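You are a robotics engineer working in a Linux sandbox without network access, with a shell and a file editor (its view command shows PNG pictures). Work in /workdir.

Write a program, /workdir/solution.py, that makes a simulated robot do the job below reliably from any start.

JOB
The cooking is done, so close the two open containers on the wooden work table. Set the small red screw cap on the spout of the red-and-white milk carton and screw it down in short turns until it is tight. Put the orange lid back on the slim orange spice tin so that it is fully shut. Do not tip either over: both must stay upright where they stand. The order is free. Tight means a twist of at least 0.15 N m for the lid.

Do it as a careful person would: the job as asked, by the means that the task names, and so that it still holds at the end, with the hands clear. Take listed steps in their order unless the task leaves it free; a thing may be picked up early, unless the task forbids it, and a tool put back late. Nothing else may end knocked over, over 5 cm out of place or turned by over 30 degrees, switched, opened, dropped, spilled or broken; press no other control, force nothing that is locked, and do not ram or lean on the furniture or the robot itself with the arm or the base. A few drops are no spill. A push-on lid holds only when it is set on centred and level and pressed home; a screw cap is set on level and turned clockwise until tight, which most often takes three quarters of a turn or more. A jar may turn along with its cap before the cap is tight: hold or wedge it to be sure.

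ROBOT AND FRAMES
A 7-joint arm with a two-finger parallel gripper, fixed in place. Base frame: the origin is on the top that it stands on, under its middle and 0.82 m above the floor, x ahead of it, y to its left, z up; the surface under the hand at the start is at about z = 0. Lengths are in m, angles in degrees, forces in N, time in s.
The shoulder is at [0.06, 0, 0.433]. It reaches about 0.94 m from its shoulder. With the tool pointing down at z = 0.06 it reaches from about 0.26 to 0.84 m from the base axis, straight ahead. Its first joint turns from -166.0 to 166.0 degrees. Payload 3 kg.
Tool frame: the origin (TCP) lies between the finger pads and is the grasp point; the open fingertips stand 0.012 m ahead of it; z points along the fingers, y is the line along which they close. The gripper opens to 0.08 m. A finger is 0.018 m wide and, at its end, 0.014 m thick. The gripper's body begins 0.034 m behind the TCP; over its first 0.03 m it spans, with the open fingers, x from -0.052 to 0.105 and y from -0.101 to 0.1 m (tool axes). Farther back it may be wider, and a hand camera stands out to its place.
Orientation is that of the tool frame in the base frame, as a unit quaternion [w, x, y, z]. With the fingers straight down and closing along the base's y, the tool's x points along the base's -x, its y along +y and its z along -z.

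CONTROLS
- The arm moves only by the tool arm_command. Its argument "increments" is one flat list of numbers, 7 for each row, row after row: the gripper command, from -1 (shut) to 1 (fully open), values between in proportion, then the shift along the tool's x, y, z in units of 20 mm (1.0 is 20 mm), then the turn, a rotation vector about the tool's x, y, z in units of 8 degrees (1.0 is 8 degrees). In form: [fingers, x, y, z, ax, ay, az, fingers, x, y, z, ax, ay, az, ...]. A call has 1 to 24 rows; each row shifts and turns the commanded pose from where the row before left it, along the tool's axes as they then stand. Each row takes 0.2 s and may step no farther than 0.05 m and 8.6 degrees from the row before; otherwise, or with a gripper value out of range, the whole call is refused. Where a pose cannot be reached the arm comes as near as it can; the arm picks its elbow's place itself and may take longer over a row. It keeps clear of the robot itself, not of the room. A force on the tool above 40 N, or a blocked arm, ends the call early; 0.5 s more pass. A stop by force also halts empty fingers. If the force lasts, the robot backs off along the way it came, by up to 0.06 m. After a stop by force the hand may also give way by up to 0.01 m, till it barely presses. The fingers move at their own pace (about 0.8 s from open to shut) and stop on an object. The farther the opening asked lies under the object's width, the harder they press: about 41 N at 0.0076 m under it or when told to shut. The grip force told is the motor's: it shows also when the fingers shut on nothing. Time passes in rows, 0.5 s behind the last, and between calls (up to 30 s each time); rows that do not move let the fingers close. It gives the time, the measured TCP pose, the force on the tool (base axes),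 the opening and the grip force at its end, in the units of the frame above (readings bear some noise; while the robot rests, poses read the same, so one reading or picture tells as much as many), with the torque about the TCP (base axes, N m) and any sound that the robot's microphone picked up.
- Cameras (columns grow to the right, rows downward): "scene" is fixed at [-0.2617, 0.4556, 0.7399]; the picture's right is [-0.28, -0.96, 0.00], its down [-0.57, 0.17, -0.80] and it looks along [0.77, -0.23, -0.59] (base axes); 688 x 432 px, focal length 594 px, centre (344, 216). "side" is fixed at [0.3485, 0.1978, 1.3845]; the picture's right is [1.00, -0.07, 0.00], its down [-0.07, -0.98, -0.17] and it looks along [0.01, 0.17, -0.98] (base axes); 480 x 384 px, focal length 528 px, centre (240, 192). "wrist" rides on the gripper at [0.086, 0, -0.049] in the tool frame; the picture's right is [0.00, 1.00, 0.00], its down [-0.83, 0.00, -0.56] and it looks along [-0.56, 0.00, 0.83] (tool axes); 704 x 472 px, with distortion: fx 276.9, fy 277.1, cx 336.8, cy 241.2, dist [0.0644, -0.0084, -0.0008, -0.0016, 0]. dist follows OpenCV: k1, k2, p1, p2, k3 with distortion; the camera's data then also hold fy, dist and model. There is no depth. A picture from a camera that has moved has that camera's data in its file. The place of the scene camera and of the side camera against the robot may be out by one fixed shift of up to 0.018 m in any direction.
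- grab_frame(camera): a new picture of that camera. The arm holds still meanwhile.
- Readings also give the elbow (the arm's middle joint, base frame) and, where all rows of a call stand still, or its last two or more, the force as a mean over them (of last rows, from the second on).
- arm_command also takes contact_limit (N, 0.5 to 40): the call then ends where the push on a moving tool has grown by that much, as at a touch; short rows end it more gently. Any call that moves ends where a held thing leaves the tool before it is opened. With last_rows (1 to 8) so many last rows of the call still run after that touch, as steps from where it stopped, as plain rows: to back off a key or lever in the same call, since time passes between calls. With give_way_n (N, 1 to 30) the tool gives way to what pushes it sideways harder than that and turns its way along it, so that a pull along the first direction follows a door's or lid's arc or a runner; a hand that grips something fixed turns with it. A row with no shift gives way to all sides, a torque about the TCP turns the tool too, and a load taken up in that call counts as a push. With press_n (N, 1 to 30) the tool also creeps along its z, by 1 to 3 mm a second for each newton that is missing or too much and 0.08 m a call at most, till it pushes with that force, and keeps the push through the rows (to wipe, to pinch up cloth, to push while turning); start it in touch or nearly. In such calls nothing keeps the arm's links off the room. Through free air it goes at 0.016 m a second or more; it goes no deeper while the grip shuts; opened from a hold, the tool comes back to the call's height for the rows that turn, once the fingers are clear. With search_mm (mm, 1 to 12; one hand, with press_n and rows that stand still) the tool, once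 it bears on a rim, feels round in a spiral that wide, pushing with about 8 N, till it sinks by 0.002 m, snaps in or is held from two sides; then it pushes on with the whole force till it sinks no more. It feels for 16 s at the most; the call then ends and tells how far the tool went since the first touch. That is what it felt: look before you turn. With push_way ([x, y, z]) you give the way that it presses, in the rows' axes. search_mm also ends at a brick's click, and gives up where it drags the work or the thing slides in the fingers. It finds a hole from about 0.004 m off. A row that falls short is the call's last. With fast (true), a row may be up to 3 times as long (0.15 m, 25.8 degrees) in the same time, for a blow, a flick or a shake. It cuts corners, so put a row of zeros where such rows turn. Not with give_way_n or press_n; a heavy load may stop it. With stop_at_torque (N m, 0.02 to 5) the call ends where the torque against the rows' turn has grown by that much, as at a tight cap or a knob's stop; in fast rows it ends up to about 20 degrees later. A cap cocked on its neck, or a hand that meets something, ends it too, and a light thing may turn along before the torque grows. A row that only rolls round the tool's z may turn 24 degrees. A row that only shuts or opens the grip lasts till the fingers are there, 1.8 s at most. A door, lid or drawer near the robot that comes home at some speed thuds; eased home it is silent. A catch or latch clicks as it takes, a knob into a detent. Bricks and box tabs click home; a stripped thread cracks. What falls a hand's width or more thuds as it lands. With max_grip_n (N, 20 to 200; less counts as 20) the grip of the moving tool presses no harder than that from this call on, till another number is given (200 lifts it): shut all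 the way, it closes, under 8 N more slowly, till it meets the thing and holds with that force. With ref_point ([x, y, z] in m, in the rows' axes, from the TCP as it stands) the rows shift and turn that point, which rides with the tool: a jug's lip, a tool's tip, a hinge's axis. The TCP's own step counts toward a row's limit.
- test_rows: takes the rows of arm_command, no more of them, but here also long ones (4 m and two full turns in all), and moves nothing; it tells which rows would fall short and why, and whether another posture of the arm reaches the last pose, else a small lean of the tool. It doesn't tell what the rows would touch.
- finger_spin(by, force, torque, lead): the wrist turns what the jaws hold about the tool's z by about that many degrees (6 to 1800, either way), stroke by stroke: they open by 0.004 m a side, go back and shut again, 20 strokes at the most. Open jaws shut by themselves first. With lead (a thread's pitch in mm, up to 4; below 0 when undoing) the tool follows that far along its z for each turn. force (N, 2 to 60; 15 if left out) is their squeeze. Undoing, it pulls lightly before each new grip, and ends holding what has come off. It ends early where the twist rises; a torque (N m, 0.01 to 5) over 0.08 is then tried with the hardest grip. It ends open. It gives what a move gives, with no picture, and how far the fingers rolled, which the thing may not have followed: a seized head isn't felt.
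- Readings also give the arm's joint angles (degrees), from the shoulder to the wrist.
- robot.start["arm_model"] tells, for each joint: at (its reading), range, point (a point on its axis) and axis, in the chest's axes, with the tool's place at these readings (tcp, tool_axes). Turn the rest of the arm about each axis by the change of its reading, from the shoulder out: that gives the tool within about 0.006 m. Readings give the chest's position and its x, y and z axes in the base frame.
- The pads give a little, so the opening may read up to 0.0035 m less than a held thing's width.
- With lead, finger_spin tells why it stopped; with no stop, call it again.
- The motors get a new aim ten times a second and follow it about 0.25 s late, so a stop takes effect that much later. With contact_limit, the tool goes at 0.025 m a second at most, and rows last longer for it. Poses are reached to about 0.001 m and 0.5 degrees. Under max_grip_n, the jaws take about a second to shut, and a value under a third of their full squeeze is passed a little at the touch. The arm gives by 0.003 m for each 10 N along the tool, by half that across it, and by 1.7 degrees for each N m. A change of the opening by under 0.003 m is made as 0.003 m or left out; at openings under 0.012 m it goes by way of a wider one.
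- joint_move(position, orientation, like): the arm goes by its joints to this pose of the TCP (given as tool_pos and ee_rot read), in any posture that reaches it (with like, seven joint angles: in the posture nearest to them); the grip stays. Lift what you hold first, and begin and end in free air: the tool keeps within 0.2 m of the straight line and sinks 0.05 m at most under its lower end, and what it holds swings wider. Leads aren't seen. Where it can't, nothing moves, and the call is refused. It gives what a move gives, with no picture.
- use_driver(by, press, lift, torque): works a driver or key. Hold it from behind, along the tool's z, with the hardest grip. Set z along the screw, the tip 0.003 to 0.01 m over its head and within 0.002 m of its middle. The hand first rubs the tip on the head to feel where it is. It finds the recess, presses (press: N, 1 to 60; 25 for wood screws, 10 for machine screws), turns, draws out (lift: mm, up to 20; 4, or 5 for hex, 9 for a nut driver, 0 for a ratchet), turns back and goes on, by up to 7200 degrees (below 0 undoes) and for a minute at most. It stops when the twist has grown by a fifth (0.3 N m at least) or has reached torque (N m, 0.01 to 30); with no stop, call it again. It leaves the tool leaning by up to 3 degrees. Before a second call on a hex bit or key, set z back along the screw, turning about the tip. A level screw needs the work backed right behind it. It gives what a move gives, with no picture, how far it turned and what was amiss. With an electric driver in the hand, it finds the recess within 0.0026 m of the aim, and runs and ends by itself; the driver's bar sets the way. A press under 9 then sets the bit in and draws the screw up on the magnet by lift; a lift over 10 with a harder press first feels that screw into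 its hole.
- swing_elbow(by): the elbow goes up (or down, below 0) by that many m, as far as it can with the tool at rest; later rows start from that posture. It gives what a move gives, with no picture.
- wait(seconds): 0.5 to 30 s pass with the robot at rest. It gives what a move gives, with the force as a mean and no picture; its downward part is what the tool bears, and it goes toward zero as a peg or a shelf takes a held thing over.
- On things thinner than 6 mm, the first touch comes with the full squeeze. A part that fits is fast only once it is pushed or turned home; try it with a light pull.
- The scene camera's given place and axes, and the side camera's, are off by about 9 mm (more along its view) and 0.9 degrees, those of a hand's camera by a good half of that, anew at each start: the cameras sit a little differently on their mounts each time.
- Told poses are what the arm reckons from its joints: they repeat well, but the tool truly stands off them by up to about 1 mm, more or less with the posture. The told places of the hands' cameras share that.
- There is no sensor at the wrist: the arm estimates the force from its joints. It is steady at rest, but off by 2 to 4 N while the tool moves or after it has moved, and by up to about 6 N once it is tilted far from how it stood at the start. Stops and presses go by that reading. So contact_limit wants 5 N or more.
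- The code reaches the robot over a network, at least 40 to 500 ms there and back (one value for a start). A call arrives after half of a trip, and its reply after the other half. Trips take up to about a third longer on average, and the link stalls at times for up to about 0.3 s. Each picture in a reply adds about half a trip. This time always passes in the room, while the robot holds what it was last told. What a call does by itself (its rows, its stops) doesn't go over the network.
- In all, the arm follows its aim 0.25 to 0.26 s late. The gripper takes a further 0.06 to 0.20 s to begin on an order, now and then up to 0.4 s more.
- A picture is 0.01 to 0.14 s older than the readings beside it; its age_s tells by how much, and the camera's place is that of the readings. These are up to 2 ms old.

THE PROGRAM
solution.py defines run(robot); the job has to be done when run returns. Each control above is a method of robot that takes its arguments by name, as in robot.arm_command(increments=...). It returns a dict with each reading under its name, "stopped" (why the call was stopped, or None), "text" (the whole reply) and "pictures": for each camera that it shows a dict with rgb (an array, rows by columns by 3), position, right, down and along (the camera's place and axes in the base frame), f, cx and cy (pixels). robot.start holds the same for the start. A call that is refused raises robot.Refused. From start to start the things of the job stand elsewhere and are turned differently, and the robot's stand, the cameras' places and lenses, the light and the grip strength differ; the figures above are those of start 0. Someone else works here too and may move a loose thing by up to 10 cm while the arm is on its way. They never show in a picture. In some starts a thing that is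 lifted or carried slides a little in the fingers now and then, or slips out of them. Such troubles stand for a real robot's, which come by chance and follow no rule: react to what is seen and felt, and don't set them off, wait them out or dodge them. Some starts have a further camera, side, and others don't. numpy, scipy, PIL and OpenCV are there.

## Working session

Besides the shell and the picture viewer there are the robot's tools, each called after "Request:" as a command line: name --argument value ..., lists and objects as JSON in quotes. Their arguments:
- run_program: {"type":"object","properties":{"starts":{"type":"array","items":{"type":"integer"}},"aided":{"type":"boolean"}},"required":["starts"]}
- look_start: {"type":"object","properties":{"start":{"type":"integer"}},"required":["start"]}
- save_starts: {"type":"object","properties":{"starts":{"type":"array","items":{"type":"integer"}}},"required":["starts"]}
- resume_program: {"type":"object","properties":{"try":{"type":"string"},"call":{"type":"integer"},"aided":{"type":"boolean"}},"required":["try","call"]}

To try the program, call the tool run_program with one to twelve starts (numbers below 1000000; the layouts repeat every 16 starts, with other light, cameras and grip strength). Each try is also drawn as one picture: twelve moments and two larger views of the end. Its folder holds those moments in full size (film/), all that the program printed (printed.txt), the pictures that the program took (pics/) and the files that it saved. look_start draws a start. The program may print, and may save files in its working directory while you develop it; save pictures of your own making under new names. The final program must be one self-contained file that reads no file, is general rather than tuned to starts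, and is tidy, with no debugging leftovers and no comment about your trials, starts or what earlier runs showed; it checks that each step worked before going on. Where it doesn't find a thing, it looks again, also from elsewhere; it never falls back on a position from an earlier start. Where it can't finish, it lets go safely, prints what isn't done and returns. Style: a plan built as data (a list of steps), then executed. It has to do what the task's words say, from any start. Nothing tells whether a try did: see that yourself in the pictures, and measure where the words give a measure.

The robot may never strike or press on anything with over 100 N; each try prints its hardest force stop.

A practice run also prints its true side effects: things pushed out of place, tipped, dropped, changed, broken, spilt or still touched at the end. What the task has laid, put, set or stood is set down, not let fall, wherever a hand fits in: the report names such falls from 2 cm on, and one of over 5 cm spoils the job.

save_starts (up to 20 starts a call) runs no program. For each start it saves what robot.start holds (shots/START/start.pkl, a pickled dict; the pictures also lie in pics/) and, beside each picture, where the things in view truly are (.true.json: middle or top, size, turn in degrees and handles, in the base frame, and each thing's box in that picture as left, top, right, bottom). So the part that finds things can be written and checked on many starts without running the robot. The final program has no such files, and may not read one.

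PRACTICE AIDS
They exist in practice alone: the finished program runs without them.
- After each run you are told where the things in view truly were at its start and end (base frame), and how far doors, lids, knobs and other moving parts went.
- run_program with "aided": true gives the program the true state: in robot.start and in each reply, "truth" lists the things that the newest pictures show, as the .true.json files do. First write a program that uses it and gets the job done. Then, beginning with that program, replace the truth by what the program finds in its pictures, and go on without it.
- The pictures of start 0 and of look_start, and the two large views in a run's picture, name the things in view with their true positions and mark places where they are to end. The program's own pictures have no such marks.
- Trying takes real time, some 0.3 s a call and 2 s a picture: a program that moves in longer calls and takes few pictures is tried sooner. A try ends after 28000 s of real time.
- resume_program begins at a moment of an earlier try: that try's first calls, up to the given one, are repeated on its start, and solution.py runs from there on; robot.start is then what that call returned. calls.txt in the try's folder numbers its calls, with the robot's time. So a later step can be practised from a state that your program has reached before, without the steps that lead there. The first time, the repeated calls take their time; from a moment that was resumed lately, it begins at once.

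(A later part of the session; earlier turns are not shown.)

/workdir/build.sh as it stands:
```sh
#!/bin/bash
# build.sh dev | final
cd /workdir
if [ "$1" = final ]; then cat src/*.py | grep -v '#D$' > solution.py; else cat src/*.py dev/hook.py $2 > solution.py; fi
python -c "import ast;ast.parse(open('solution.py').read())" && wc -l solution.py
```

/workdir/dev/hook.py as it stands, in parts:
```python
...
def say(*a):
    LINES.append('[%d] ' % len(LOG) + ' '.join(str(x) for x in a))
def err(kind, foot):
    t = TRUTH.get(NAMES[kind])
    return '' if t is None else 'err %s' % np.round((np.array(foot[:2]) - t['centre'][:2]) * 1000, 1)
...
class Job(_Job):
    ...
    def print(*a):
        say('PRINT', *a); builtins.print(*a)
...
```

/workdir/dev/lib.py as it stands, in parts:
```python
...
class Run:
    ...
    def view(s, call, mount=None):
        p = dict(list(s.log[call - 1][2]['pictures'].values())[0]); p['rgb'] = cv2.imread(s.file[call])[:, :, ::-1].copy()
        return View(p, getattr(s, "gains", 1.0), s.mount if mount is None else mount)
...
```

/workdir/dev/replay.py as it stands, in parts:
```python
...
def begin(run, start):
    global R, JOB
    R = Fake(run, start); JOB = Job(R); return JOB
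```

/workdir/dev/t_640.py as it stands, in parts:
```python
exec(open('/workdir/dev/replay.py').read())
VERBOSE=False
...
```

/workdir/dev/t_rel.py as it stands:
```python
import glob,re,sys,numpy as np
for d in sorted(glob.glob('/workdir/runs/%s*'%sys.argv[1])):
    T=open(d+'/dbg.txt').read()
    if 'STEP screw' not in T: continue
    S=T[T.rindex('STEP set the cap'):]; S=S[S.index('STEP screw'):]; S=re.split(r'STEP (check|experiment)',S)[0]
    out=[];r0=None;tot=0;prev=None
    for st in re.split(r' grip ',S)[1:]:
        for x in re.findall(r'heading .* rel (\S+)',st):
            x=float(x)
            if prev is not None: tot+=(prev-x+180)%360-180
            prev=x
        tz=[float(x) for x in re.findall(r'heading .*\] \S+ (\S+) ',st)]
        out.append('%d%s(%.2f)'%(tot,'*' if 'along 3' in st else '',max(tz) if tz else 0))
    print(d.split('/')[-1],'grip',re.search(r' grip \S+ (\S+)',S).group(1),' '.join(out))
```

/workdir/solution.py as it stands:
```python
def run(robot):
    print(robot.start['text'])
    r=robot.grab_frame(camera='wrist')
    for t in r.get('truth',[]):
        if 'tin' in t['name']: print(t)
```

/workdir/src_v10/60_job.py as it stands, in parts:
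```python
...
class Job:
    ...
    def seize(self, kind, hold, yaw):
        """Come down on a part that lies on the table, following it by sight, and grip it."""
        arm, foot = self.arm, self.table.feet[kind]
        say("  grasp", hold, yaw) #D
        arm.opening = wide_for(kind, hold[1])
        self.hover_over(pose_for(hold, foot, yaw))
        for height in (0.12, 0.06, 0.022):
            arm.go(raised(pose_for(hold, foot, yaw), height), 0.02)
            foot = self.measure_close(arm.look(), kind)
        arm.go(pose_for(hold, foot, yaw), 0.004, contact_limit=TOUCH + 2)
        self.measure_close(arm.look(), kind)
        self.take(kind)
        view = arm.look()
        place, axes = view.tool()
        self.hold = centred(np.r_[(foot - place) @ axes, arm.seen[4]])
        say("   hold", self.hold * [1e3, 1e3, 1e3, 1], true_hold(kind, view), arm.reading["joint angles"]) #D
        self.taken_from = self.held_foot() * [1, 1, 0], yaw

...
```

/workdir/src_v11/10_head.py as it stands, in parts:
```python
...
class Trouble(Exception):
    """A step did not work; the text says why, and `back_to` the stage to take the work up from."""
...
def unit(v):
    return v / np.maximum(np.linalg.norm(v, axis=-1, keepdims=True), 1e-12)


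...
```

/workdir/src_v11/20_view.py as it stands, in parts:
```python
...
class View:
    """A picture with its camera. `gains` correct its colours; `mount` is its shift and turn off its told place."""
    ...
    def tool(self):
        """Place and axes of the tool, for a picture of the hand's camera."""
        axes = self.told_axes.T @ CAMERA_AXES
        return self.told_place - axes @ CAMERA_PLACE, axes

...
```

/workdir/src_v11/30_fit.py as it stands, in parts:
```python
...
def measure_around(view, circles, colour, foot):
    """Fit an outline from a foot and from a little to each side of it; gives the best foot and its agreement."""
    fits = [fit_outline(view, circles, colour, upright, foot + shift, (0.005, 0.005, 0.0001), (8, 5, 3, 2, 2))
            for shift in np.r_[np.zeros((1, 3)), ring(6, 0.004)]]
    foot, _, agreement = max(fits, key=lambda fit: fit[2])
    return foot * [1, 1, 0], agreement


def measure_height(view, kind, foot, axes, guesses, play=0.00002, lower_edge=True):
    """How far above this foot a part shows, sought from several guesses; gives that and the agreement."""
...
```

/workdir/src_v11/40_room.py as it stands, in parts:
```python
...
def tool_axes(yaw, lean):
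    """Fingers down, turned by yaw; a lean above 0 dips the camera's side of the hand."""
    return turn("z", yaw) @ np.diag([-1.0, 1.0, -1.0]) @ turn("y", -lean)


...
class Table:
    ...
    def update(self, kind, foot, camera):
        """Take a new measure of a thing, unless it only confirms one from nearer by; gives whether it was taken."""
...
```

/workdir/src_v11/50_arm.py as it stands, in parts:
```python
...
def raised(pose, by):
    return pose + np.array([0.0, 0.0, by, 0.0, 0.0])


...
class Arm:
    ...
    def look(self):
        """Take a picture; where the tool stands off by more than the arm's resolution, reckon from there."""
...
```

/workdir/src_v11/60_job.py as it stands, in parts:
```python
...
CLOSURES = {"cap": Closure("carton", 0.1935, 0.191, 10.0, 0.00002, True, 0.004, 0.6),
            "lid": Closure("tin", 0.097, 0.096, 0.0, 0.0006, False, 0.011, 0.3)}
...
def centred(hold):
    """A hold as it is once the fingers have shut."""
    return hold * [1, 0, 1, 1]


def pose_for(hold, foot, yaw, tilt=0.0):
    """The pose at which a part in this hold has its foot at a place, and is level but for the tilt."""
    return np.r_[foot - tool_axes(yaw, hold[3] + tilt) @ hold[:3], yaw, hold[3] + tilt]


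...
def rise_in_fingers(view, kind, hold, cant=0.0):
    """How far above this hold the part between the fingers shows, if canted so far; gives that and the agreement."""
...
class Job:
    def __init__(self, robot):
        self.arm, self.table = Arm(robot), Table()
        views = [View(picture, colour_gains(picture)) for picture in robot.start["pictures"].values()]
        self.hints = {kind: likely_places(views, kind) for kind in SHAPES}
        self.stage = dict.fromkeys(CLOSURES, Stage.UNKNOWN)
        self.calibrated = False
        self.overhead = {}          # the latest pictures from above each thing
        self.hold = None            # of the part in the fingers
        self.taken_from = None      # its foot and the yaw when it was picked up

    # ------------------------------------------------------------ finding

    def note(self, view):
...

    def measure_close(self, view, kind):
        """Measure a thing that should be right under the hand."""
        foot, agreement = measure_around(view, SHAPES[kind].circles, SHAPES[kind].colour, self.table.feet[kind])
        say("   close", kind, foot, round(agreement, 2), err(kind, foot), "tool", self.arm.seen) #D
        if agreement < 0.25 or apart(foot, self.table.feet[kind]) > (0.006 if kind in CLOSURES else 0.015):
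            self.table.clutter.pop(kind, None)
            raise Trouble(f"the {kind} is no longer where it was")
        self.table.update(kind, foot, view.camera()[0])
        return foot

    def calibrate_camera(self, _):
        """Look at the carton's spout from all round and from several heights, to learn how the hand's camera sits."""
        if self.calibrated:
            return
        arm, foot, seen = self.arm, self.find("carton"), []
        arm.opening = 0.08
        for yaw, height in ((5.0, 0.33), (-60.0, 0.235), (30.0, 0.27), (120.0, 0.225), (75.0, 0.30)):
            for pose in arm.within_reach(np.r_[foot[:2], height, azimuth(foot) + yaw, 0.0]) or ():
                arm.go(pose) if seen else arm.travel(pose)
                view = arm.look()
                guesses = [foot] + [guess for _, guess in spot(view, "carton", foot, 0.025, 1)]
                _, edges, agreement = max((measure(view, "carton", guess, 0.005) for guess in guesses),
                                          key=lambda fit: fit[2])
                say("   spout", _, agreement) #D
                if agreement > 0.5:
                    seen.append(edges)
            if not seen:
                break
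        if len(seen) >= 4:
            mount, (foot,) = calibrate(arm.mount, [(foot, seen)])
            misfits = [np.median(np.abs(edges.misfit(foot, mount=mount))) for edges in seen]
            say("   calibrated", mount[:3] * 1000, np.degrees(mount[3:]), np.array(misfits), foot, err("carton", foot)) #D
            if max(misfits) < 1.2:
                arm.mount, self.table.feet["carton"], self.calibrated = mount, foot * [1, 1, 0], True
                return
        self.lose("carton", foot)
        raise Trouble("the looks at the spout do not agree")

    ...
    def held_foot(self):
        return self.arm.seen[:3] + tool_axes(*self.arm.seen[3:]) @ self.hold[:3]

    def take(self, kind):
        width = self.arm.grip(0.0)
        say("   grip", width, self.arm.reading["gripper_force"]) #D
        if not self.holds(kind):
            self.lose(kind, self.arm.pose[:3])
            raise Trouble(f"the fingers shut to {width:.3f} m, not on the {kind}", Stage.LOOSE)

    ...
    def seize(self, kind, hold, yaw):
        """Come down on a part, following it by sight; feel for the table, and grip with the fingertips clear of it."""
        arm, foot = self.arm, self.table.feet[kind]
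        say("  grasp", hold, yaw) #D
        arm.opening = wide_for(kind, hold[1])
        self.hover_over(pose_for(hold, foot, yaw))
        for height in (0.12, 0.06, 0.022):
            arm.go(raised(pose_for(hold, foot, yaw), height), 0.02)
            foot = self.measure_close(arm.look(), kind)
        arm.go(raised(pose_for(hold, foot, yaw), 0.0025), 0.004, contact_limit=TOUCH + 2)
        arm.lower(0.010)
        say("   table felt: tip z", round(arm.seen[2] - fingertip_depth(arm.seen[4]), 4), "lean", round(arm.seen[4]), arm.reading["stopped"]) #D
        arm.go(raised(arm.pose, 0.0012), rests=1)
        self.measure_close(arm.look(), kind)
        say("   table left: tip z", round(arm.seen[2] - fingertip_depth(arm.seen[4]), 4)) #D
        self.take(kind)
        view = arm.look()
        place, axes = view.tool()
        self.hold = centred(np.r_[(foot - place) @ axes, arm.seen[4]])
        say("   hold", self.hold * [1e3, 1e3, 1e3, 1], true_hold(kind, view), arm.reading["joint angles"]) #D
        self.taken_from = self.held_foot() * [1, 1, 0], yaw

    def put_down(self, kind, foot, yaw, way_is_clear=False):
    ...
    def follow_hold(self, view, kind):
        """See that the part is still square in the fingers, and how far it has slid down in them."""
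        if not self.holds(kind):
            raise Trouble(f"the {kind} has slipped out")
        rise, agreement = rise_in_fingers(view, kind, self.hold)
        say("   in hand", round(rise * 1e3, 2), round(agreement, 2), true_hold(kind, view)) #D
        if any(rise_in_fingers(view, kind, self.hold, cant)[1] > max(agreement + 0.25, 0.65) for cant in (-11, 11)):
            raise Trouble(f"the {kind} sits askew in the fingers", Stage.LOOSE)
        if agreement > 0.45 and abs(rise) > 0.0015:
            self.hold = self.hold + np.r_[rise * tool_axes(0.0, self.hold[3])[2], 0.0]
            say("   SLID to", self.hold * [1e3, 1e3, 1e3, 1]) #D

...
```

Request:
resume_program --try "065_start725" --call 370 --aided true

```text
start 725: the program ran to its end; ended at 402 s after 1 calls; force stops 1, the hardest at 40 N; side effects: tin/cap is still touched; picture: runs/067_start725/film.png
truly, at the start (base frame, m): milk carton middle [0.197, 0.322, 0.099], turned -152.0 degrees; cinnamon tin middle [0.602, 0.488, 0.054], turned -18.0 degrees; glazed bowl middle [0.47, 0.166, 0.025], turned -42.0 degrees; lid middle [0.375, 0.262, 0.006], turned 135.0 degrees; green-banded coffee cup middle [0.574, 0.239, 0.029], turned 165.0 degrees; unshelled almond middle [0.366, 0.082, 0.015], turned -131.0 degrees; unshelled almond middle [0.389, 0.06, 0.015], turned -137.0 degrees; unshelled almond middle [0.418, 0.034, 0.015], turned -135.0 degrees; unshelled almond middle [0.331, 0.048, 0.015], turned -131.0 degrees; unshelled almond middle [0.358, 0.024, 0.015], turned -145.0 degrees; almond basket middle [0.357, 0.025, 0.015], turned -135.0 degrees; coffee mill wheel middle [0.633, -0.082, 0.183], turned to 0.0 degrees (shut 0.0, open 360.0); unshelled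 almond middle [0.38, -0.001, 0.015], turned -131.0 degrees; unshelled almond middle [0.299, 0.017, 0.015], turned -126.0 degrees; cinnamon tin lid middle [0.453, 0.481, 0.007], turned 135.0 degrees; unshelled almond middle [0.325, -0.009, 0.015], turned -143.0 degrees
truly, at the end (base frame, m): milk carton middle [0.195, 0.321, 0.099], turned -153.0 degrees; cinnamon tin middle [0.601, 0.488, 0.054], turned -18.0 degrees; cinnamon tin lid middle [0.6, 0.488, 0.104], turned -120.0 degrees; chocolate box middle [0.689, 0.385, 0.05], turned -127.0 degrees; noodle box middle [0.781, 0.463, 0.06], turned -141.0 degrees; green-banded coffee cup middle [0.574, 0.239, 0.029], turned 165.0 degrees; left table drawer middle [0.464, 0.363, -0.13], slid to 0.0 (shut 0.0, open 0.328); brass weight middle [0.813, 0.269, 0.018], turned -135.0 degrees; brass weight middle [0.845, 0.301, 0.022], turned -135.0 degrees; brass weight middle [0.788, 0.244, 0.014], turned -135.0 degrees; brass weight middle [0.884, 0.339, 0.03], turned -135.0 degrees; brass weight middle [0.93, 0.385, 0.038], turned -135.0 degrees; glazed bowl middle [0.47, 0.166, 0.025], turned -42.0 degrees; lid middle [0.195, 0.321, 0.196], turned -49.0 degrees
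truly, parts that move: coffee mill wheel turns from 0 (shut) to 360 (open) degrees: 0 at the start, 0 to 0 on the way, 0 at the end; left table drawer slides from 0 (shut) to 328 (open) mm: 0 at the start, 0 to 0 on the way, 0 at the end
t: 401.8
tool_pos: [0.5986, 0.488, 0.111]
ee_rot: [-0.005, 0.992, 0.036, 0.12]
wrist_force: [-0.9, -2.0, 2.8]
torque: [0.26, -0.02, 0.16]
gripper_width: 0.0486
gripper_force: 39.3
joint angles: [42.2, 53.9, 0.5, 88.3, -19.1, 28.1, -125.5]
elbow: [0.2847, 0.2049, 0.5531]
joints allow a turn about the tool's z of: [290.0, -100.0]
chest position: [0.0002, -0.0, 0.4328]
chest axes: [[1.0, 0.0, 0.0], [0.0, 1.0, 0.0], [0.0, 0.0, 1.0]]
stops so far: 1, the hardest at 40 N
stopped in row 14: the force on the tool changed by as much as was asked; the commanded pose now lies on the row's line, as far along as the tool got
{'name': 'cinnamon tin', 'centre': [0.601, 0.488, 0.054], 'size': [0.04, 0.04, 0.107], 'yaw': -18.0, 'tilt': 0, 'foot_top_z': [0.0, 0.107]}
{'name': 'cinnamon tin lid', 'centre': [0.6, 0.488, 0.104], 'size': [0.05, 0.05, 0.014], 'yaw': -120.0, 'tilt': 0, 'foot_top_z': [0.097, 0.111]}
```

View /tmp/m1.png

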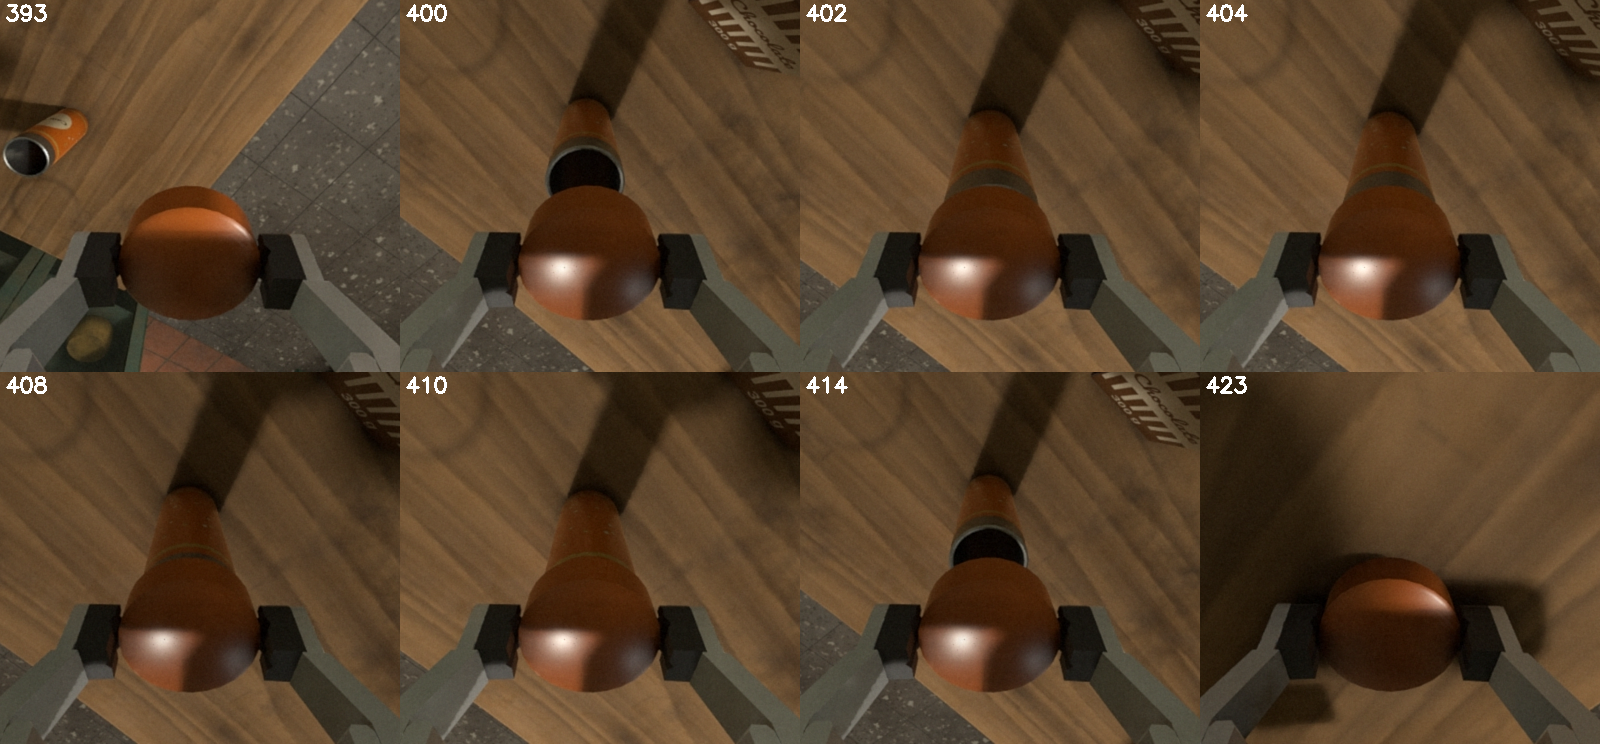

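```bash
cd /workdir && awk '{printf "%s%s", substr($4,1,1), ($1%10==0? "["$1"]":"")}' runs/065_start725/calls.txt; echo; grep -h 'TRUE SLIDE' runs/0[45]*/dbg.txt | cut -c1-170 | sort -u | head -30; echo; grep -h -B1 'SLID to' runs/0[45]*/dbg.txt | grep 'in hand' | cut -c1-110 | head -40
```

```text
ggajggagag[10]agagagagag[20]agajggagag[30]ajggagagag[40]aaggagagag[50]ajggagagaa[60]agaggaaaaa[70]gagaagagag[80]agagagagag[90]agagagagag[100]aaagagagag[110]aagagagaga[120]gagagagaga[130]gagagagaaa[140]gagaagagag[150]agagagagag[160]agagagagag[170]agagagaaag[180]agaagagaga[190]gagagagaga[200]gagagagaga[210]gaaagagaga[220]gaagagagag[230]agagagagag[240]agagagagag[250]aaagagaaga[260]gagagagaga[270]gagagagaga[280]gaaagagaag[290]agagagagag[300]agagagagag[310]agagaaggaa[320]jggagagajg[330]gagagajgga[340]gagagaagga[350]gagagajgga[360]gagagaaaga[370]ggaaggaajg[380]aaggaaajgg[390]agagagagag[400]agaaggagag[410]agagagagaa[420]agagaagaga[430]gagagagaga[440]gagagagaga[450]gaagga
[142]    TRUE SLIDE cinnamon tin lid [   1.9    0.4   10.1 -151.1  180.    33.1] -> [  1.3   0.8  10.1 -94.2  92.  -54.5] z 0.032
[179]    TRUE SLIDE lid [   0.9   -0.1   10.2 -109.1    0.     0.6] -> [   0.2   -0.1    9.2 -103.2    0.     0.7] z 0.196
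[181]    TRUE SLIDE lid [  0.7  -0.1   9.9 155.2   0.   -0.3] -> [  0.2   0.4   8.7 160.5   0.   -0.1] z 0.196
[206]    TRUE SLIDE cinnamon tin lid [   2.    -0.2    9.9 -179.2  180.    33. ] -> [   2.2    0.5    9.5 -164.7   93.   -54.2] z 0.032
[229]    TRUE SLIDE lid [ 0.3  0.3 10.5 68.   0.  -8.1] -> [ 0.3  0.5  9.7 73.3  0.  -8.1] z 0.196
[237]    TRUE SLIDE cinnamon tin lid [   2.2   -0.    10.2 -143.   180.    32.9] -> [  2.9   0.    9.6 -91.2  90.  -56.9] z 0.032
[244]    TRUE SLIDE cinnamon tin lid [  0.2  -0.3   8.3 -90.   90.   30. ] -> [  0.2  -0.1   8.6 -47.   21.  -39.7] z 0.03
[270]    TRUE SLIDE cinnamon tin lid [ 0.7  0.   5.9 19.3  0.   0.1] -> [ 0.4  0.1  5.2 13.3  0.   0.1] z 0.264
[272]    TRUE SLIDE cinnamon tin lid [ 0.4  0.1  5.2 13.3  0.   0.1] -> [ 0.5  0.4  8.8 15.1  0.  -0.2] z 0.262
[313]    TRUE SLIDE cinnamon tin lid [  0.9   0.8  10.  -59.    0.   25. ] -> [  0.3   0.3   9.7 -40.7   0.   25.2] z 0.262
[338]    TRUE SLIDE cinnamon tin lid [ 0.3 -0.7  6.2 58.5  0.   0. ] -> [ 0.4 -0.3  6.4 45.3  0.   0.2] z 0.263
[342]    TRUE SLIDE cinnamon tin lid [ 0.7 -1.1  5.8 58.3  0.   0. ] -> [ 0.8 -1.   7.  45.2  0.   0.3] z 0.264
[344]    TRUE SLIDE lid [   0.4    0.4   10.1 -167.6    0.    -7.7] -> [  -0.2   -0.5    9.1 -162.3    0.    -7.9] z 0.196
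[350]    TRUE SLIDE lid [   0.9   -0.2    8.8 -159.7    0.    -7.8] -> [   0.4    0.1    7.7 -154.3    0.    -7.8] z 0.196
[357]    TRUE SLIDE cinnamon tin lid [ 0.7  0.4  6.2 58.2  0.   0.1] -> [-0.1 -0.4  6.1 41.2  0.   0.1] z 0.263
[443]    TRUE SLIDE cinnamon tin lid [ 0.7  0.1  8.1 80.7  1.  19.5] -> [ 1.   0.7  8.4 69.7  0.  19.6] z 0.155
[44]    TRUE SLIDE lid [ -0.2   0.2   8.7 -10.    0.   -8. ] -> [-1.2  0.2 11.8 -8.   0.  -8. ] z 0.259
[52]    TRUE SLIDE cinnamon tin lid [  0.9   0.4  10.1 -66.4   0.   25.2] -> [ -0.5   0.1   9.9 -82.4   4.   25. ] z 0.262
[52]    TRUE SLIDE cinnamon tin lid [ -0.2   0.3   8.4 -86.5   0.   14. ] -> [ -0.3  -0.1   8.2 -68.5   1.   14. ] z 0.263
[53]    TRUE SLIDE cinnamon tin lid [ -0.3  -0.1   8.2 -68.5   1.   14. ] -> [  0.1   0.1   8.6 -78.4   1.   14.1] z 0.261
[54]    TRUE SLIDE cinnamon tin lid [ 0.   0.1  6.  58.4  0.   0. ] -> [ 0.6  0.4  6.4 34.4  0.  -0.1] z 0.263
[56]    TRUE SLIDE cinnamon tin lid [ 0.6  0.4  6.4 34.4  0.  -0.1] -> [-0.5 -0.5  5.9 53.7  0.   0. ] z 0.263

[45]    in hand -2.35 1.0 true mid [-1.3  0.4 11.6] tilt 0
[66]    in hand 1.83 0.88 true mid [-1.4 -0.1  8.7] tilt 6
[65]    in hand -1.57 1.0 true mid [-0.2 -0.6  8.4] tilt 0
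[275]    in hand -2.81 0.89 true mid [0.8 0.3 9.1] tilt 0
```

```bash
cd /workdir && cat > dev/t_725.py <<'E'
exec(open('/workdir/dev/replay.py').read())
VERBOSE=False
job=begin('065_start725',725)
job.calibrate_camera('cap')
def load(n):
    f='/workdir/runs/065_start725/pics/%03d_wrist.png'%n
    p=json.load(open(f.replace('.png','.json'))); p['rgb']=cv2.imread(f)[:,:,::-1].copy()
    return View(p,job.arm.gains,job.arm.mount)
S=SHAPES['lid']
foot,a=measure_around(load(382),S.circles,S.colour,np.array([0.453,0.481,0]))
v=load(391); place,axes=v.tool()
hold=centred(np.r_[(foot-place)@axes,-13.9]); print(foot,a,hold)
for n in (391,393,396,400,414,420):
    v=load(n)
    print(n,[np.round(rise_in_fingers(v,'lid',hold,c),4) for c in (0,-11,11)])
    place,axes=v.tool(); level=axes@tool_axes(0.0,hold[3]).T
    print('    ',[np.round(measure_height(v,'lid',place+axes@hold[:3],level,(g,),0.0002),4) for g in (0.003,0,-0.003,-0.006)])
    print('    whole',[np.round(measure_height(v,'lid',place+axes@hold[:3],level,(g,),0.0002,False),4) for g in (0.003,0,-0.003,-0.006)])
E
python dev/t_725.py
```

```text
[ 0.4521  0.4805 -0.    ] 0.5108695652173914 [ -0.0024  -0.       0.0143 -13.9   ]
391 [array([0.0008, 0.8333]), array([0.0006, 0.7838]), array([0.0005, 0.75  ])]
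     [array([0.0008, 0.8333]), array([0.0008, 0.8333]), array([0.0007, 0.8333]), array([-0.0032,  0.    ])]
    whole [array([0.0006, 0.3587]), array([-0.0012,  0.6304]), array([-0.0012,  0.6413]), array([-0.0021,  0.2065])]
393 [array([0.0008, 0.9722]), array([0.0007, 0.7568]), array([0.0007, 0.8056])]
     [array([0.0008, 0.9722]), array([0.0007, 0.9722]), array([0.0007, 0.9722]), array([-0.006,  0.   ])]
    whole [array([0.0008, 0.4239]), array([-0.0013,  0.7283]), array([-0.0013,  0.6957]), array([-0.0012,  0.5761])]
396 [array([0.0009, 0.9167]), array([0.0008, 0.7838]), array([0.0008, 0.7778])]
     [array([0.0009, 0.9167]), array([0.0009, 0.9167]), array([0.0008, 0.9167]), array([-0.006,  0.   ])]
    whole [array([0.0007, 0.4674]), array([-0.0011,  0.587 ]), array([-0.0011,  0.587 ]), array([-0.002,  0.163])]
400 [array([0.0003, 0.8889]), array([-0.0001,  0.6757]), array([0.0003, 0.7222])]
     [array([0.0003, 0.8889]), array([-0.0002,  0.6944]), array([-0.0003,  0.5833]), array([-0.006,  0.   ])]
    whole [array([-0.0011,  0.6957]), array([-0.0011,  0.7065]), array([-0.0011,  0.6957]), array([-0.0012,  0.6957])]
414 [array([0.0003, 0.9167]), array([-0.    ,  0.6757]), array([0.0002, 0.75  ])]
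     [array([0.0003, 0.9167]), array([-0.  ,  0.75]), array([-0.0001,  0.7222]), array([-0.006,  0.   ])]
    whole [array([-0.0012,  0.7283]), array([-0.0012,  0.7065]), array([-0.0012,  0.7065]), array([-0.0012,  0.7174])]
420 [array([0.0007, 0.9167]), array([0.0005, 0.7568]), array([0.0006, 0.75  ])]
     [array([0.0007, 0.9167]), array([0.0006, 0.9167]), array([0.0005, 0.9167]), array([-0.006,  0.   ])]
    whole [array([0.0007, 0.4565]), array([-0.0014,  0.6522]), array([-0.0014,  0.6522]), array([-0.0013,  0.4783])]
```

Request:
resume_program --try "065_start725" --call 63

```text
start 725: the program ran to its end; ended at 78 s after 1 calls; force stops 1, the hardest at 40 N; side effects: milk/cap is still touched; picture: runs/068_start725/film.png
truly, at the start (base frame, m): milk carton middle [0.197, 0.322, 0.099], turned -152.0 degrees; cinnamon tin middle [0.602, 0.488, 0.054], turned -18.0 degrees; glazed bowl middle [0.47, 0.166, 0.025], turned -42.0 degrees; lid middle [0.375, 0.262, 0.006], turned 135.0 degrees; green-banded coffee cup middle [0.574, 0.239, 0.029], turned 165.0 degrees; unshelled almond middle [0.366, 0.082, 0.015], turned -131.0 degrees; unshelled almond middle [0.389, 0.06, 0.015], turned -137.0 degrees; unshelled almond middle [0.418, 0.034, 0.015], turned -135.0 degrees; unshelled almond middle [0.331, 0.048, 0.015], turned -131.0 degrees; unshelled almond middle [0.358, 0.024, 0.015], turned -145.0 degrees; almond basket middle [0.357, 0.025, 0.015], turned -135.0 degrees; coffee mill wheel middle [0.633, -0.082, 0.183], turned to 0.0 degrees (shut 0.0, open 360.0); unshelled almond middle [0.38, -0.001, 0.015], turned -131.0 degrees; unshelled almond middle [0.299, 0.017, 0.015], turned -126.0 degrees; cinnamon tin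 lid middle [0.453, 0.481, 0.007], turned 135.0 degrees; unshelled almond middle [0.325, -0.009, 0.015], turned -143.0 degrees
truly, at the end (base frame, m): milk carton middle [0.197, 0.323, 0.099], turned -152.0 degrees; cinnamon tin middle [0.602, 0.488, 0.054], turned -18.0 degrees; lid middle [0.197, 0.323, 0.199], turned -138.0 degrees; unshelled almond middle [0.366, 0.082, 0.015], turned -131.0 degrees; unshelled almond middle [0.331, 0.048, 0.015], turned -131.0 degrees; cinnamon tin lid middle [0.453, 0.481, 0.007], turned 135.0 degrees; glazed bowl middle [0.47, 0.166, 0.025], turned -42.0 degrees; unshelled almond middle [0.299, 0.017, 0.015], turned -126.0 degrees; unshelled almond middle [0.389, 0.06, 0.015], turned -137.0 degrees; unshelled almond middle [0.358, 0.024, 0.015], turned -145.0 degrees; almond basket middle [0.357, 0.025, 0.015], turned -135.0 degrees; unshelled almond middle [0.325, -0.009, 0.015], turned -143.0 degrees; unshelled almond middle [0.418, 0.034, 0.015], turned -135.0 degrees; unshelled almond middle [0.38, -0.001, 0.015], turned -131.0 degrees; green-banded coffee cup middle [0.574, 0.239, 0.029], turned 165.0 degrees; unshelled almond middle [0.348, -0.036, 0.015], turned -143.0 degrees
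truly, parts that move: coffee mill wheel turns from 0 (shut) to 360 (open) degrees: 0 at the start, 0 to 0 on the way, 0 at the end; left table drawer slides from 0 (shut) to 328 (open) mm: 0 at the start, 0 to 0 on the way, 0 at the end
t: 77.6
tool_pos: [0.1964, 0.3202, 0.2131]
ee_rot: [0.049, -0.697, 0.714, 0.047]
wrist_force: [-1.6, -1.7, 4.0]
torque: [0.16, -0.01, -0.02]
gripper_width: 0.0255
gripper_force: 39.4
joint angles: [69.3, -5.3, 0.3, 169.4, 17.1, 8.9, -35.7]
elbow: [0.0777, 0.0499, 0.7551]
joints allow a turn about the tool's z of: [160.0, -220.0]
chest position: [0.0002, -0.0, 0.4328]
chest axes: [[1.0, 0.0, 0.0], [0.0, 1.0, 0.0], [0.0, 0.0, 1.0]]
stops so far: 1, the hardest at 40 N
stopped in row 5: the force on the tool changed by as much as was asked; the commanded pose now lies on the row's line, as far along as the tool got
```

Request:
resume_program --try "065_start725" --call 42

```text
start 725: the program ran to its end; ended at 54 s after 1 calls; force stops 1, the hardest at 40 N; side effects: none; picture: runs/069_start725/film.png
truly, at the start (base frame, m): milk carton middle [0.197, 0.322, 0.099], turned -152.0 degrees; cinnamon tin middle [0.602, 0.488, 0.054], turned -18.0 degrees; glazed bowl middle [0.47, 0.166, 0.025], turned -42.0 degrees; lid middle [0.375, 0.262, 0.006], turned 135.0 degrees; green-banded coffee cup middle [0.574, 0.239, 0.029], turned 165.0 degrees; unshelled almond middle [0.366, 0.082, 0.015], turned -131.0 degrees; unshelled almond middle [0.389, 0.06, 0.015], turned -137.0 degrees; unshelled almond middle [0.418, 0.034, 0.015], turned -135.0 degrees; unshelled almond middle [0.331, 0.048, 0.015], turned -131.0 degrees; unshelled almond middle [0.358, 0.024, 0.015], turned -145.0 degrees; almond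 basket middle [0.357, 0.025, 0.015], turned -135.0 degrees; coffee mill wheel middle [0.633, -0.082, 0.183], turned to 0.0 degrees (shut 0.0, open 360.0); unshelled almond middle [0.38, -0.001, 0.015], turned -131.0 degrees; unshelled almond middle [0.299, 0.017, 0.015], turned -126.0 degrees; cinnamon tin lid middle [0.453, 0.481, 0.007], turned 135.0 degrees; unshelled almond middle [0.325, -0.009, 0.015], turned -143.0 degrees
truly, at the end (base frame, m): milk carton middle [0.197, 0.322, 0.099], turned -152.0 degrees; cinnamon tin middle [0.602, 0.488, 0.054], turned -18.0 degrees; lid middle [0.375, 0.262, 0.006], turned 135.0 degrees; glazed bowl middle [0.47, 0.166, 0.025], turned -42.0 degrees; unshelled almond middle [0.366, 0.082, 0.015], turned -131.0 degrees; left table drawer middle [0.464, 0.363, -0.13], slid to 0.0 (shut 0.0, open 0.328); unshelled almond middle [0.389, 0.06, 0.015], turned -137.0 degrees; green-banded coffee cup middle [0.574, 0.239, 0.029], turned 165.0 degrees; unshelled almond middle [0.331, 0.048, 0.015], turned -131.0 degrees; cinnamon tin lid middle [0.453, 0.481, 0.007], turned 135.0 degrees; almond basket middle [0.357, 0.025, 0.015], turned -135.0 degrees; unshelled almond middle [0.358, 0.024, 0.015], turned -145.0 degrees; unshelled almond middle [0.299, 0.017, 0.015], turned -126.0 degrees; unshelled almond middle [0.38, -0.001, 0.015], turned -131.0 degrees; unshelled almond middle [0.325, -0.009, 0.015], turned -143.0 degrees; unshelled almond middle [0.348, -0.036, 0.015], turned -143.0 degrees
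truly, parts that move: coffee mill wheel turns from 0 (shut) to 360 (open) degrees: 0 at the start, 0 to 0 on the way, 0 at the end; left table drawer slides from 0 (shut) to 328 (open) mm: 0 at the start, 0 to 0 on the way, 0 at the end
t: 53.2
tool_pos: [0.3727, 0.2606, 0.0129]
ee_rot: [0.071, -0.02, 0.997, 0.0]
wrist_force: [-0.8, -2.0, 1.5]
torque: [0.29, -0.01, 0.2]
gripper_width: 0.0449
gripper_force: 0.1
joint angles: [57.8, 46.6, -20.4, 142.8, -34.6, -16.4, 76.0]
elbow: [0.2347, 0.2239, 0.5941]
joints allow a turn about the tool's z of: [150.0, -330.0]
chest position: [0.0002, -0.0, 0.4328]
chest axes: [[1.0, 0.0, 0.0], [0.0, 1.0, 0.0], [0.0, 0.0, 1.0]]
stops so far: 1, the hardest at 40 N
stopped in row 9: the force on the tool passed its limit at 40 N (the readings are from after the stop); the commanded pose is now the measured one
```

```bash
cd /workdir && cp src_v10/60_job.py src/60_job.py && diff -r src src_v10 && python - <<'E'
p='src/60_job.py'; s=open(p).read()
def rep(old,new):
    global s
    assert s.count(old)==1,(s.count(old),old)
    s=s.replace(old,new)
rep('''        arm.go(pose_for(hold, foot, yaw), 0.004, contact_limit=TOUCH + 2)
        self.measure_close(arm.look(), kind)
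        self.take(kind)
''','''        try:
            arm.go(raised(pose_for(hold, foot, yaw), self.clearance), 0.004, contact_limit=TOUCH + 2)
            self.measure_close(arm.look(), kind)
            self.take(kind)
        finally:
            if arm.reading["stopped"]:      # the fingertips may have met the table
                self.clearance = min(self.clearance + 0.0012, 0.0032)
''')
rep('''        self.taken_from = None      # its foot and the yaw when it was picked up
''','''        self.taken_from = None      # its foot and the yaw when it was picked up
        self.slid = 0.0             # how far it has slid down in them since
        self.clearance = 0.0008     # kept on top of a hold's own, between the fingertips and the table
''')
rep('''        self.taken_from = self.held_foot() * [1, 1, 0], yaw
''','''        self.taken_from, self.slid = (self.held_foot() * [1, 1, 0], yaw), 0.0
''')
rep('''        if agreement > 0.45 and abs(rise) > 0.0015:
            self.hold = self.hold + np.r_[rise * tool_axes(0.0, self.hold[3])[2], 0.0]
''','''        rise = min(rise, self.slid)
        if agreement > 0.45 and abs(rise) > 0.0015:
            self.hold = self.hold + np.r_[rise * tool_axes(0.0, self.hold[3])[2], 0.0]
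            self.slid -= rise
''')
i=s.index('    def measure_close'); j=s.index('    def calibrate_camera')
print(s[i:j])
s=s[:i]+'''    def measure_close(self, view, kind):
        """Measure a thing that should be right under the hand. Only a shift across the line of sight tells a move."""
        known, camera = self.table.feet[kind], view.camera()[0]
        foot, agreement = measure_around(view, SHAPES[kind].circles, SHAPES[kind].colour, known)
        shift = np.linalg.norm(np.cross(foot - known, unit(known - camera)))
        say("   close", kind, foot, round(agreement, 2), round(shift, 4), err(kind, foot), "tool", self.arm.seen) #D
        if agreement < 0.25 or shift > (0.006 if kind in CLOSURES else 0.015):
            self.table.clutter.pop(kind, None)
            raise Trouble(f"the {kind} is no longer where it was")
        self.table.update(kind, foot, camera)
        return foot

'''+s[j:]
open(p,'w').write(s)
E
./build.sh final && awk 'length>120' solution.py | wc -l && diff runs/061_start554/solution.py solution.py; grep -h '   close' runs/0[56]*/dbg.txt | awk '{print}' | python -c "
import sys,re,numpy as np
rows=[]
for l in sys.stdin:
    m=re.search(r'close (\w+) \[(.*?)\] ([\d.]+) err \[(.*?)\] tool \[(.*?)\]',l)
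    if not m: continue
    e=np.array(m[4].split(),float); t=np.array(m[5].split(),float)
    rows.append((m[1],float(m[3]),np.hypot(*e),t[2],t[4]))
for k in ('cap','lid'):
  for lo,hi in ((0,0.025),(0.025,0.05),(0.05,0.1),(0.1,0.15)):
    r=np.array([x[1:] for x in rows if x[0]==k and lo<x[3]<=hi])
    print(k,lo,hi,len(r),'agree',np.quantile(r[:,0],[0,.05,.5]).round(2),'err',np.quantile(r[:,1],[.5,.9,1]).round(1))
"
```

```text
    def measure_close(self, view, kind):
        """Measure a thing that should be right under the hand."""
        foot, agreement = measure_around(view, SHAPES[kind].circles, SHAPES[kind].colour, self.table.feet[kind])
        say("   close", kind, foot, round(agreement, 2), err(kind, foot), "tool", self.arm.seen) #D
        if agreement < 0.25 or apart(foot, self.table.feet[kind]) > (0.006 if kind in CLOSURES else 0.015):
            self.table.clutter.pop(kind, None)
            raise Trouble(f"the {kind} is no longer where it was")
        self.table.update(kind, foot, view.camera()[0])
        return foot


1484 solution.py
0
866a867,868
>         self.slid = 0.0             # how far it has slid down in them since
>         self.clearance = 0.0008     # kept on top of a hold's own, between the fingertips and the table
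953,955c955,959
<         """Measure a thing that should be right under the hand."""
<         foot, agreement = measure_around(view, SHAPES[kind].circles, SHAPES[kind].colour, self.table.feet[kind])
<         if agreement < 0.25 or apart(foot, self.table.feet[kind]) > (0.006 if kind in CLOSURES else 0.015):
---
>         """Measure a thing that should be right under the hand. Only a shift across the line of sight tells a move."""
>         known, camera = self.table.feet[kind], view.camera()[0]
>         foot, agreement = measure_around(view, SHAPES[kind].circles, SHAPES[kind].colour, known)
>         shift = np.linalg.norm(np.cross(foot - known, unit(known - camera)))
>         if agreement < 0.25 or shift > (0.006 if kind in CLOSURES else 0.015):
958c962
<         self.table.update(kind, foot, view.camera()[0])
---
>         self.table.update(kind, foot, camera)
1108,1110c1112,1118
<         arm.go(pose_for(hold, foot, yaw), 0.004, contact_limit=TOUCH + 2)
<         self.measure_close(arm.look(), kind)
<         self.take(kind)
---
>         try:
>             arm.go(raised(pose_for(hold, foot, yaw), self.clearance), 0.004, contact_limit=TOUCH + 2)
>             self.measure_close(arm.look(), kind)
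>             self.take(kind)
>         finally:
>             if arm.reading["stopped"]:      # the fingertips may have met the table
>                 self.clearance = min(self.clearance + 0.0012, 0.0032)
1114c1122
<         self.taken_from = self.held_foot() * [1, 1, 0], yaw
---
>         self.taken_from, self.slid = (self.held_foot() * [1, 1, 0], yaw), 0.0
1194a1203
>         rise = min(rise, self.slid)
1196a1206
>             self.slid -= rise
cap 0 0.025 31 agree [0.44 0.46 0.71] err [0.9 2.1 4.2]
cap 0.025 0.05 31 agree [0.5  0.61 0.93] err [0.8 1.7 2.2]
cap 0.05 0.1 31 agree [0.63 0.64 0.97] err [0.8 1.4 2.3]
cap 0.1 0.15 31 agree [0.59 0.65 0.92] err [0.9 1.4 2.4]
lid 0 0.025 26 agree [0.42 0.45 0.7 ] err [0.9 2.2 2.4]
lid 0.025 0.05 26 agree [0.47 0.54 0.8 ] err [0.9 2.2 3.4]
lid 0.05 0.1 26 agree [0.48 0.71 0.85] err [0.8 1.8 2.3]
lid 0.1 0.15 26 agree [0.39 0.41 0.79] err [0.9 1.9 2.6]
```

```bash
cd /workdir && ./build.sh dev
```

```text
1599 solution.py
```

Request:
run_program --starts '[554,640,725]' --aided true

```text
start 554: the program ran to its end; ended at 461 s after 426 calls; force stops 0; side effects: none; picture: runs/070_start554/film.png
truly, at the start (base frame, m): milk carton middle [0.334, 0.202, 0.099], turned 4.0 degrees; cinnamon tin middle [0.615, 0.515, 0.054], turned -111.0 degrees; coffee mill wheel middle [0.669, -0.047, 0.183], turned to 0.0 degrees (shut 0.0, open 360.0); almond cracker lever middle [0.563, -0.309, 0.231], turned to -0.0 degrees (shut 0.0, open 80.0); unshelled almond middle [0.453, 0.069, 0.015], turned -135.0 degrees; unshelled almond middle [0.416, 0.034, 0.015], turned -131.0 degrees; unshelled almond middle [0.384, -0.001, 0.015], turned -143.0 degrees; unshelled almond middle [0.393, 0.059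, 0.015], turned -145.0 degrees; unshelled almond middle [0.425, 0.095, 0.015], turned -137.0 degrees; unshelled almond middle [0.36, 0.026, 0.015], turned -143.0 degrees; almond basket middle [0.392, 0.06, 0.015], turned -135.0 degrees; unshelled almond middle [0.401, 0.117, 0.015], turned -131.0 degrees; unshelled almond middle [0.367, 0.083, 0.015], turned -131.0 degrees; unshelled almond middle [0.335, 0.052, 0.015], turned -126.0 degrees; glazed bowl middle [0.506, 0.202, 0.025], turned -42.0 degrees; small clay dish middle [0.262, -0.035, 0.015], turned 135.0 degrees
truly, at the end (base frame, m): milk carton middle [0.333, 0.202, 0.099], turned 4.0 degrees; cinnamon tin middle [0.615, 0.515, 0.054], turned -114.0 degrees; cinnamon tin lid middle [0.615, 0.515, 0.103], turned 148.0 degrees; chocolate box middle [0.725, 0.421, 0.05], turned -127.0 degrees; noodle box middle [0.817, 0.499, 0.06], turned -141.0 degrees; green-banded coffee cup middle [0.609, 0.275, 0.029], turned 165.0 degrees; brass weight middle [0.849, 0.304, 0.018], turned -135.0 degrees; brass weight middle [0.88, 0.336, 0.022], turned -135.0 degrees; brass weight middle [0.824, 0.279, 0.014], turned -135.0 degrees; glazed bowl middle [0.506, 0.202, 0.025], turned -42.0 degrees; lid middle [0.333, 0.202, 0.196], turned -145.0 degrees; brass weight middle [0.919, 0.375, 0.03], turned -135.0 degrees
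truly, parts that move: coffee mill wheel turns from 0 (shut) to 360 (open) degrees: 0 at the start, 0 to 0 on the way, 0 at the end; almond cracker lever turns from 0 (shut) to 80 (open) degrees: -0 at the start, -0 to -0 on the way, -0 at the end; left table drawer slides from 0 (shut) to 328 (open) mm: 0 at the start, 0 to 0 on the way, 0 at the end
Both containers are closed.

start 640: the program ran to its end; ended at 473 s after 426 calls; force stops 0; side effects: none; picture: runs/070_start640/film.png
truly, at the start (base frame, m): milk carton middle [0.311, 0.219, 0.099], turned -156.0 degrees; cinnamon tin middle [0.445, 0.582, 0.054], turned -165.0 degrees
truly, at the end (base frame, m): milk carton middle [0.306, 0.218, 0.099], turned -156.0 degrees; cinnamon tin middle [0.444, 0.582, 0.054], turned -165.0 degrees; cinnamon tin lid middle [0.444, 0.582, 0.103], turned 141.0 degrees; lid middle [0.306, 0.218, 0.196], turned -144.0 degrees; chocolate box middle [0.689, 0.385, 0.05], turned -127.0 degrees; noodle box middle [0.781, 0.463, 0.06], turned -141.0 degrees
Both containers are closed.

start 725: the program ran to its end; ended at 410 s after 384 calls; force stops 0; side effects: none; picture: runs/070_start725/film.png
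truly, at the start (base frame, m): milk carton middle [0.197, 0.322, 0.099], turned -152.0 degrees; cinnamon tin middle [0.602, 0.488, 0.054], turned -18.0 degrees; glazed bowl middle [0.47, 0.166, 0.025], turned -42.0 degrees; lid middle [0.375, 0.262, 0.006], turned 135.0 degrees; green-banded coffee cup middle [0.574, 0.239, 0.029], turned 165.0 degrees; unshelled almond middle [0.366, 0.082, 0.015], turned -131.0 degrees; unshelled almond middle [0.389, 0.06, 0.015], turned -137.0 degrees; unshelled almond middle [0.418, 0.034, 0.015], turned -135.0 degrees; unshelled almond middle [0.331, 0.048, 0.015], turned -131.0 degrees; unshelled almond middle [0.358, 0.024, 0.015], turned -145.0 degrees; almond basket middle [0.357, 0.025, 0.015], turned -135.0 degrees; coffee mill wheel middle [0.633, -0.082, 0.183], turned to 0.0 degrees (shut 0.0, open 360.0); unshelled almond middle [0.38, -0.001, 0.015], turned -131.0 degrees; unshelled almond middle [0.299, 0.017, 0.015], turned -126.0 degrees; cinnamon tin lid middle [0.453, 0.481, 0.007], turned 135.0 degrees; unshelled almond middle [0.325, -0.009, 0.015], turned -143.0 degrees
truly, at the end (base frame, m): milk carton middle [0.195, 0.321, 0.099], turned -154.0 degrees; cinnamon tin middle [0.602, 0.488, 0.054], turned -18.0 degrees; cinnamon tin lid middle [0.602, 0.488, 0.103], turned 127.0 degrees; chocolate box middle [0.689, 0.385, 0.05], turned -127.0 degrees; noodle box middle [0.781, 0.463, 0.06], turned -141.0 degrees; green-banded coffee cup middle [0.574, 0.239, 0.029], turned 165.0 degrees; brass weight middle [0.845, 0.301, 0.022], turned -135.0 degrees; brass weight middle [0.813, 0.269, 0.018], turned -135.0 degrees; brass weight middle [0.884, 0.339, 0.03], turned -135.0 degrees; brass weight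 middle [0.788, 0.244, 0.014], turned -135.0 degrees; brass weight middle [0.93, 0.385, 0.038], turned -135.0 degrees; glazed bowl middle [0.47, 0.166, 0.025], turned -42.0 degrees
truly, parts that move: coffee mill wheel turns from 0 (shut) to 360 (open) degrees: 0 at the start, 0 to 0 on the way, 0 at the end; left table drawer slides from 0 (shut) to 328 (open) mm: 0 at the start, 0 to 0 on the way, 0 at the end
Both containers are closed.
```

```bash
cd /workdir && for d in runs/070_*; do echo == $d; grep -E 'PRINT|   hold|SLID|HEARD|40 N' $d/dbg.txt | cut -c1-110; done; python dev/t_rel.py 070
```

```text
== runs/070_start554
[42]    hold [ -2.7044  -0.      17.3181 -24.9   ] true mid [-0.6  0.4 11.7] tilt 0 [46.6, 45.8, -2.5, 121.0, 
[63]    hold [-0.2108 -0.     14.7535 -0.0315] true mid [0.1 0.4 8.8] tilt 0 [44.1, 48.8, 0.4, 118.9, -1.7, 12
[291]    TRUE SLIDE lid [ -1.1  -0.   10.8 111.3   0.   -0.1] -> [ -0.9  -0.3   9.8 116.4   0.    0. ] z 0.196
[378]    hold [-0.1096 -0.     14.5316 -0.0462] true mid [1.5 0.2 7.5] tilt 0 [49.2, 61.7, 1.1, 87.7, -2.3, 30
[402]    HEARD snap
[426] PRINT Both containers are closed.
== runs/070_start640
[42]    hold [ 3.2436  0.     17.6436 29.9524] true mid [ 2.7 -0.1 11. ] tilt 0 [41.9, 44.6, 1.5, 124.1, -6.5,
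[63]    hold [ 0.3756  0.     14.6351 -0.1111] true mid [-0.8 -0.2  8.6] tilt 0 [39.0, 51.0, 0.0, 112.9, 0.2, 
[380]    hold [ 0.0265  0.     14.7896 -0.0745] true mid [-0.8 -0.4  7.8] tilt 0 [52.3, 55.7, -1.5, 101.4, 3.2
[400]    HEARD snap
[426] PRINT Both containers are closed.
== runs/070_start725
[46]    hold [ 0.7921 -0.     15.9583  8.0424] true mid [-1.3 -0.1 10.2] tilt 0 [57.7, 46.0, -20.1, 143.2, -33
[336]    hold [ 0.1752 -0.     14.8895  0.059 ] true mid [-0.3 -0.8  7.9] tilt 0 [52.0, 55.6, -1.1, 101.6, 1.9
[360]    HEARD snap
[384] PRINT Both containers are closed.
070_start554 grip 28.2 97(4.00) 197(5.00) 265(5.00) 271*(4.00) 270*(4.00) 270*(3.00) 271*(4.00)
070_start640 grip 29.2 98(-156.00) 196(-155.00) 269(-155.00) 270*(179.00) 269*(179.00) 269*(-156.00) 270*(-155.00)
070_start725 grip 39.5 99(-152.00) 197(-151.00) 270(-151.00) 269*(174.00) 269*(179.00) 269*(-153.00) 269*(180.00)
```

```bash
cd /workdir && cat dev/spoil.py; ls runs | grep -E '^05[0-8]' | tr '\n' ' '; grep -l 'on edge' runs/0[45]*/dbg.txt
```

```text
# ---- development only: degrade the pictures
_Tap = Tap
MODES = {(229, 286): ('cyan', (0.62, 1.0, 1.45), 0, 0), (197, 322): ('warm', (1.35, 1.0, 0.68), 0, 0), (421, 284): ('bright', (1.9, 1.9, 1.9), 0, 0),
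         (506, 337): ('dark', (0.35, 0.35, 0.35), 0, 1.5), (561, 489): ('blur', (1, 1, 1), 1.3, 1.0), (188, 256): ('grain', (1, 1, 1), 0, 6.0)}
class Tap(_Tap):
    def __init__(s, robot):
        _Tap.__init__(s, robot)
        c = TRUTH['milk carton']['centre']
        s.mode = min(MODES.items(), key=lambda kv: np.hypot(kv[0][0] - c[0] * 1000, kv[0][1] - c[1] * 1000))[1]
        print('mode', s.mode); s.spoil(s.start)
    def spoil(s, rep):
        p = rep.get('pictures', {}).get('wrist')
        if p is None: return
        im = np.asarray(p['rgb'], np.float32) * np.float32(s.mode[1])
        if s.mode[2]: im = cv2.GaussianBlur(im, (0, 0), s.mode[2])
        if s.mode[3]: im = im + np.random.normal(0, s.mode[3], im.shape)
        p['rgb'] = np.clip(im.round(), 0, 255).astype(np.uint8)
    def __getattr__(s, name):
        inner = _Tap.__getattr__(s, name)
        def call(**k):
            rep = inner(**k); s.spoil(rep); return rep
        return call
053_start162 053_start2000 053_start2073 053_start2096 053_start2126 053_start2165 054_start2001 054_start2002 054_start2004 054_start2005 054_start2009 054_start2014 055_start264 055_start281 055_start298 055_start315 055_start332 055_start349 055_start366 055_start383 056_start298 057_start298 runs/059_start2012/dbg.txt
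```

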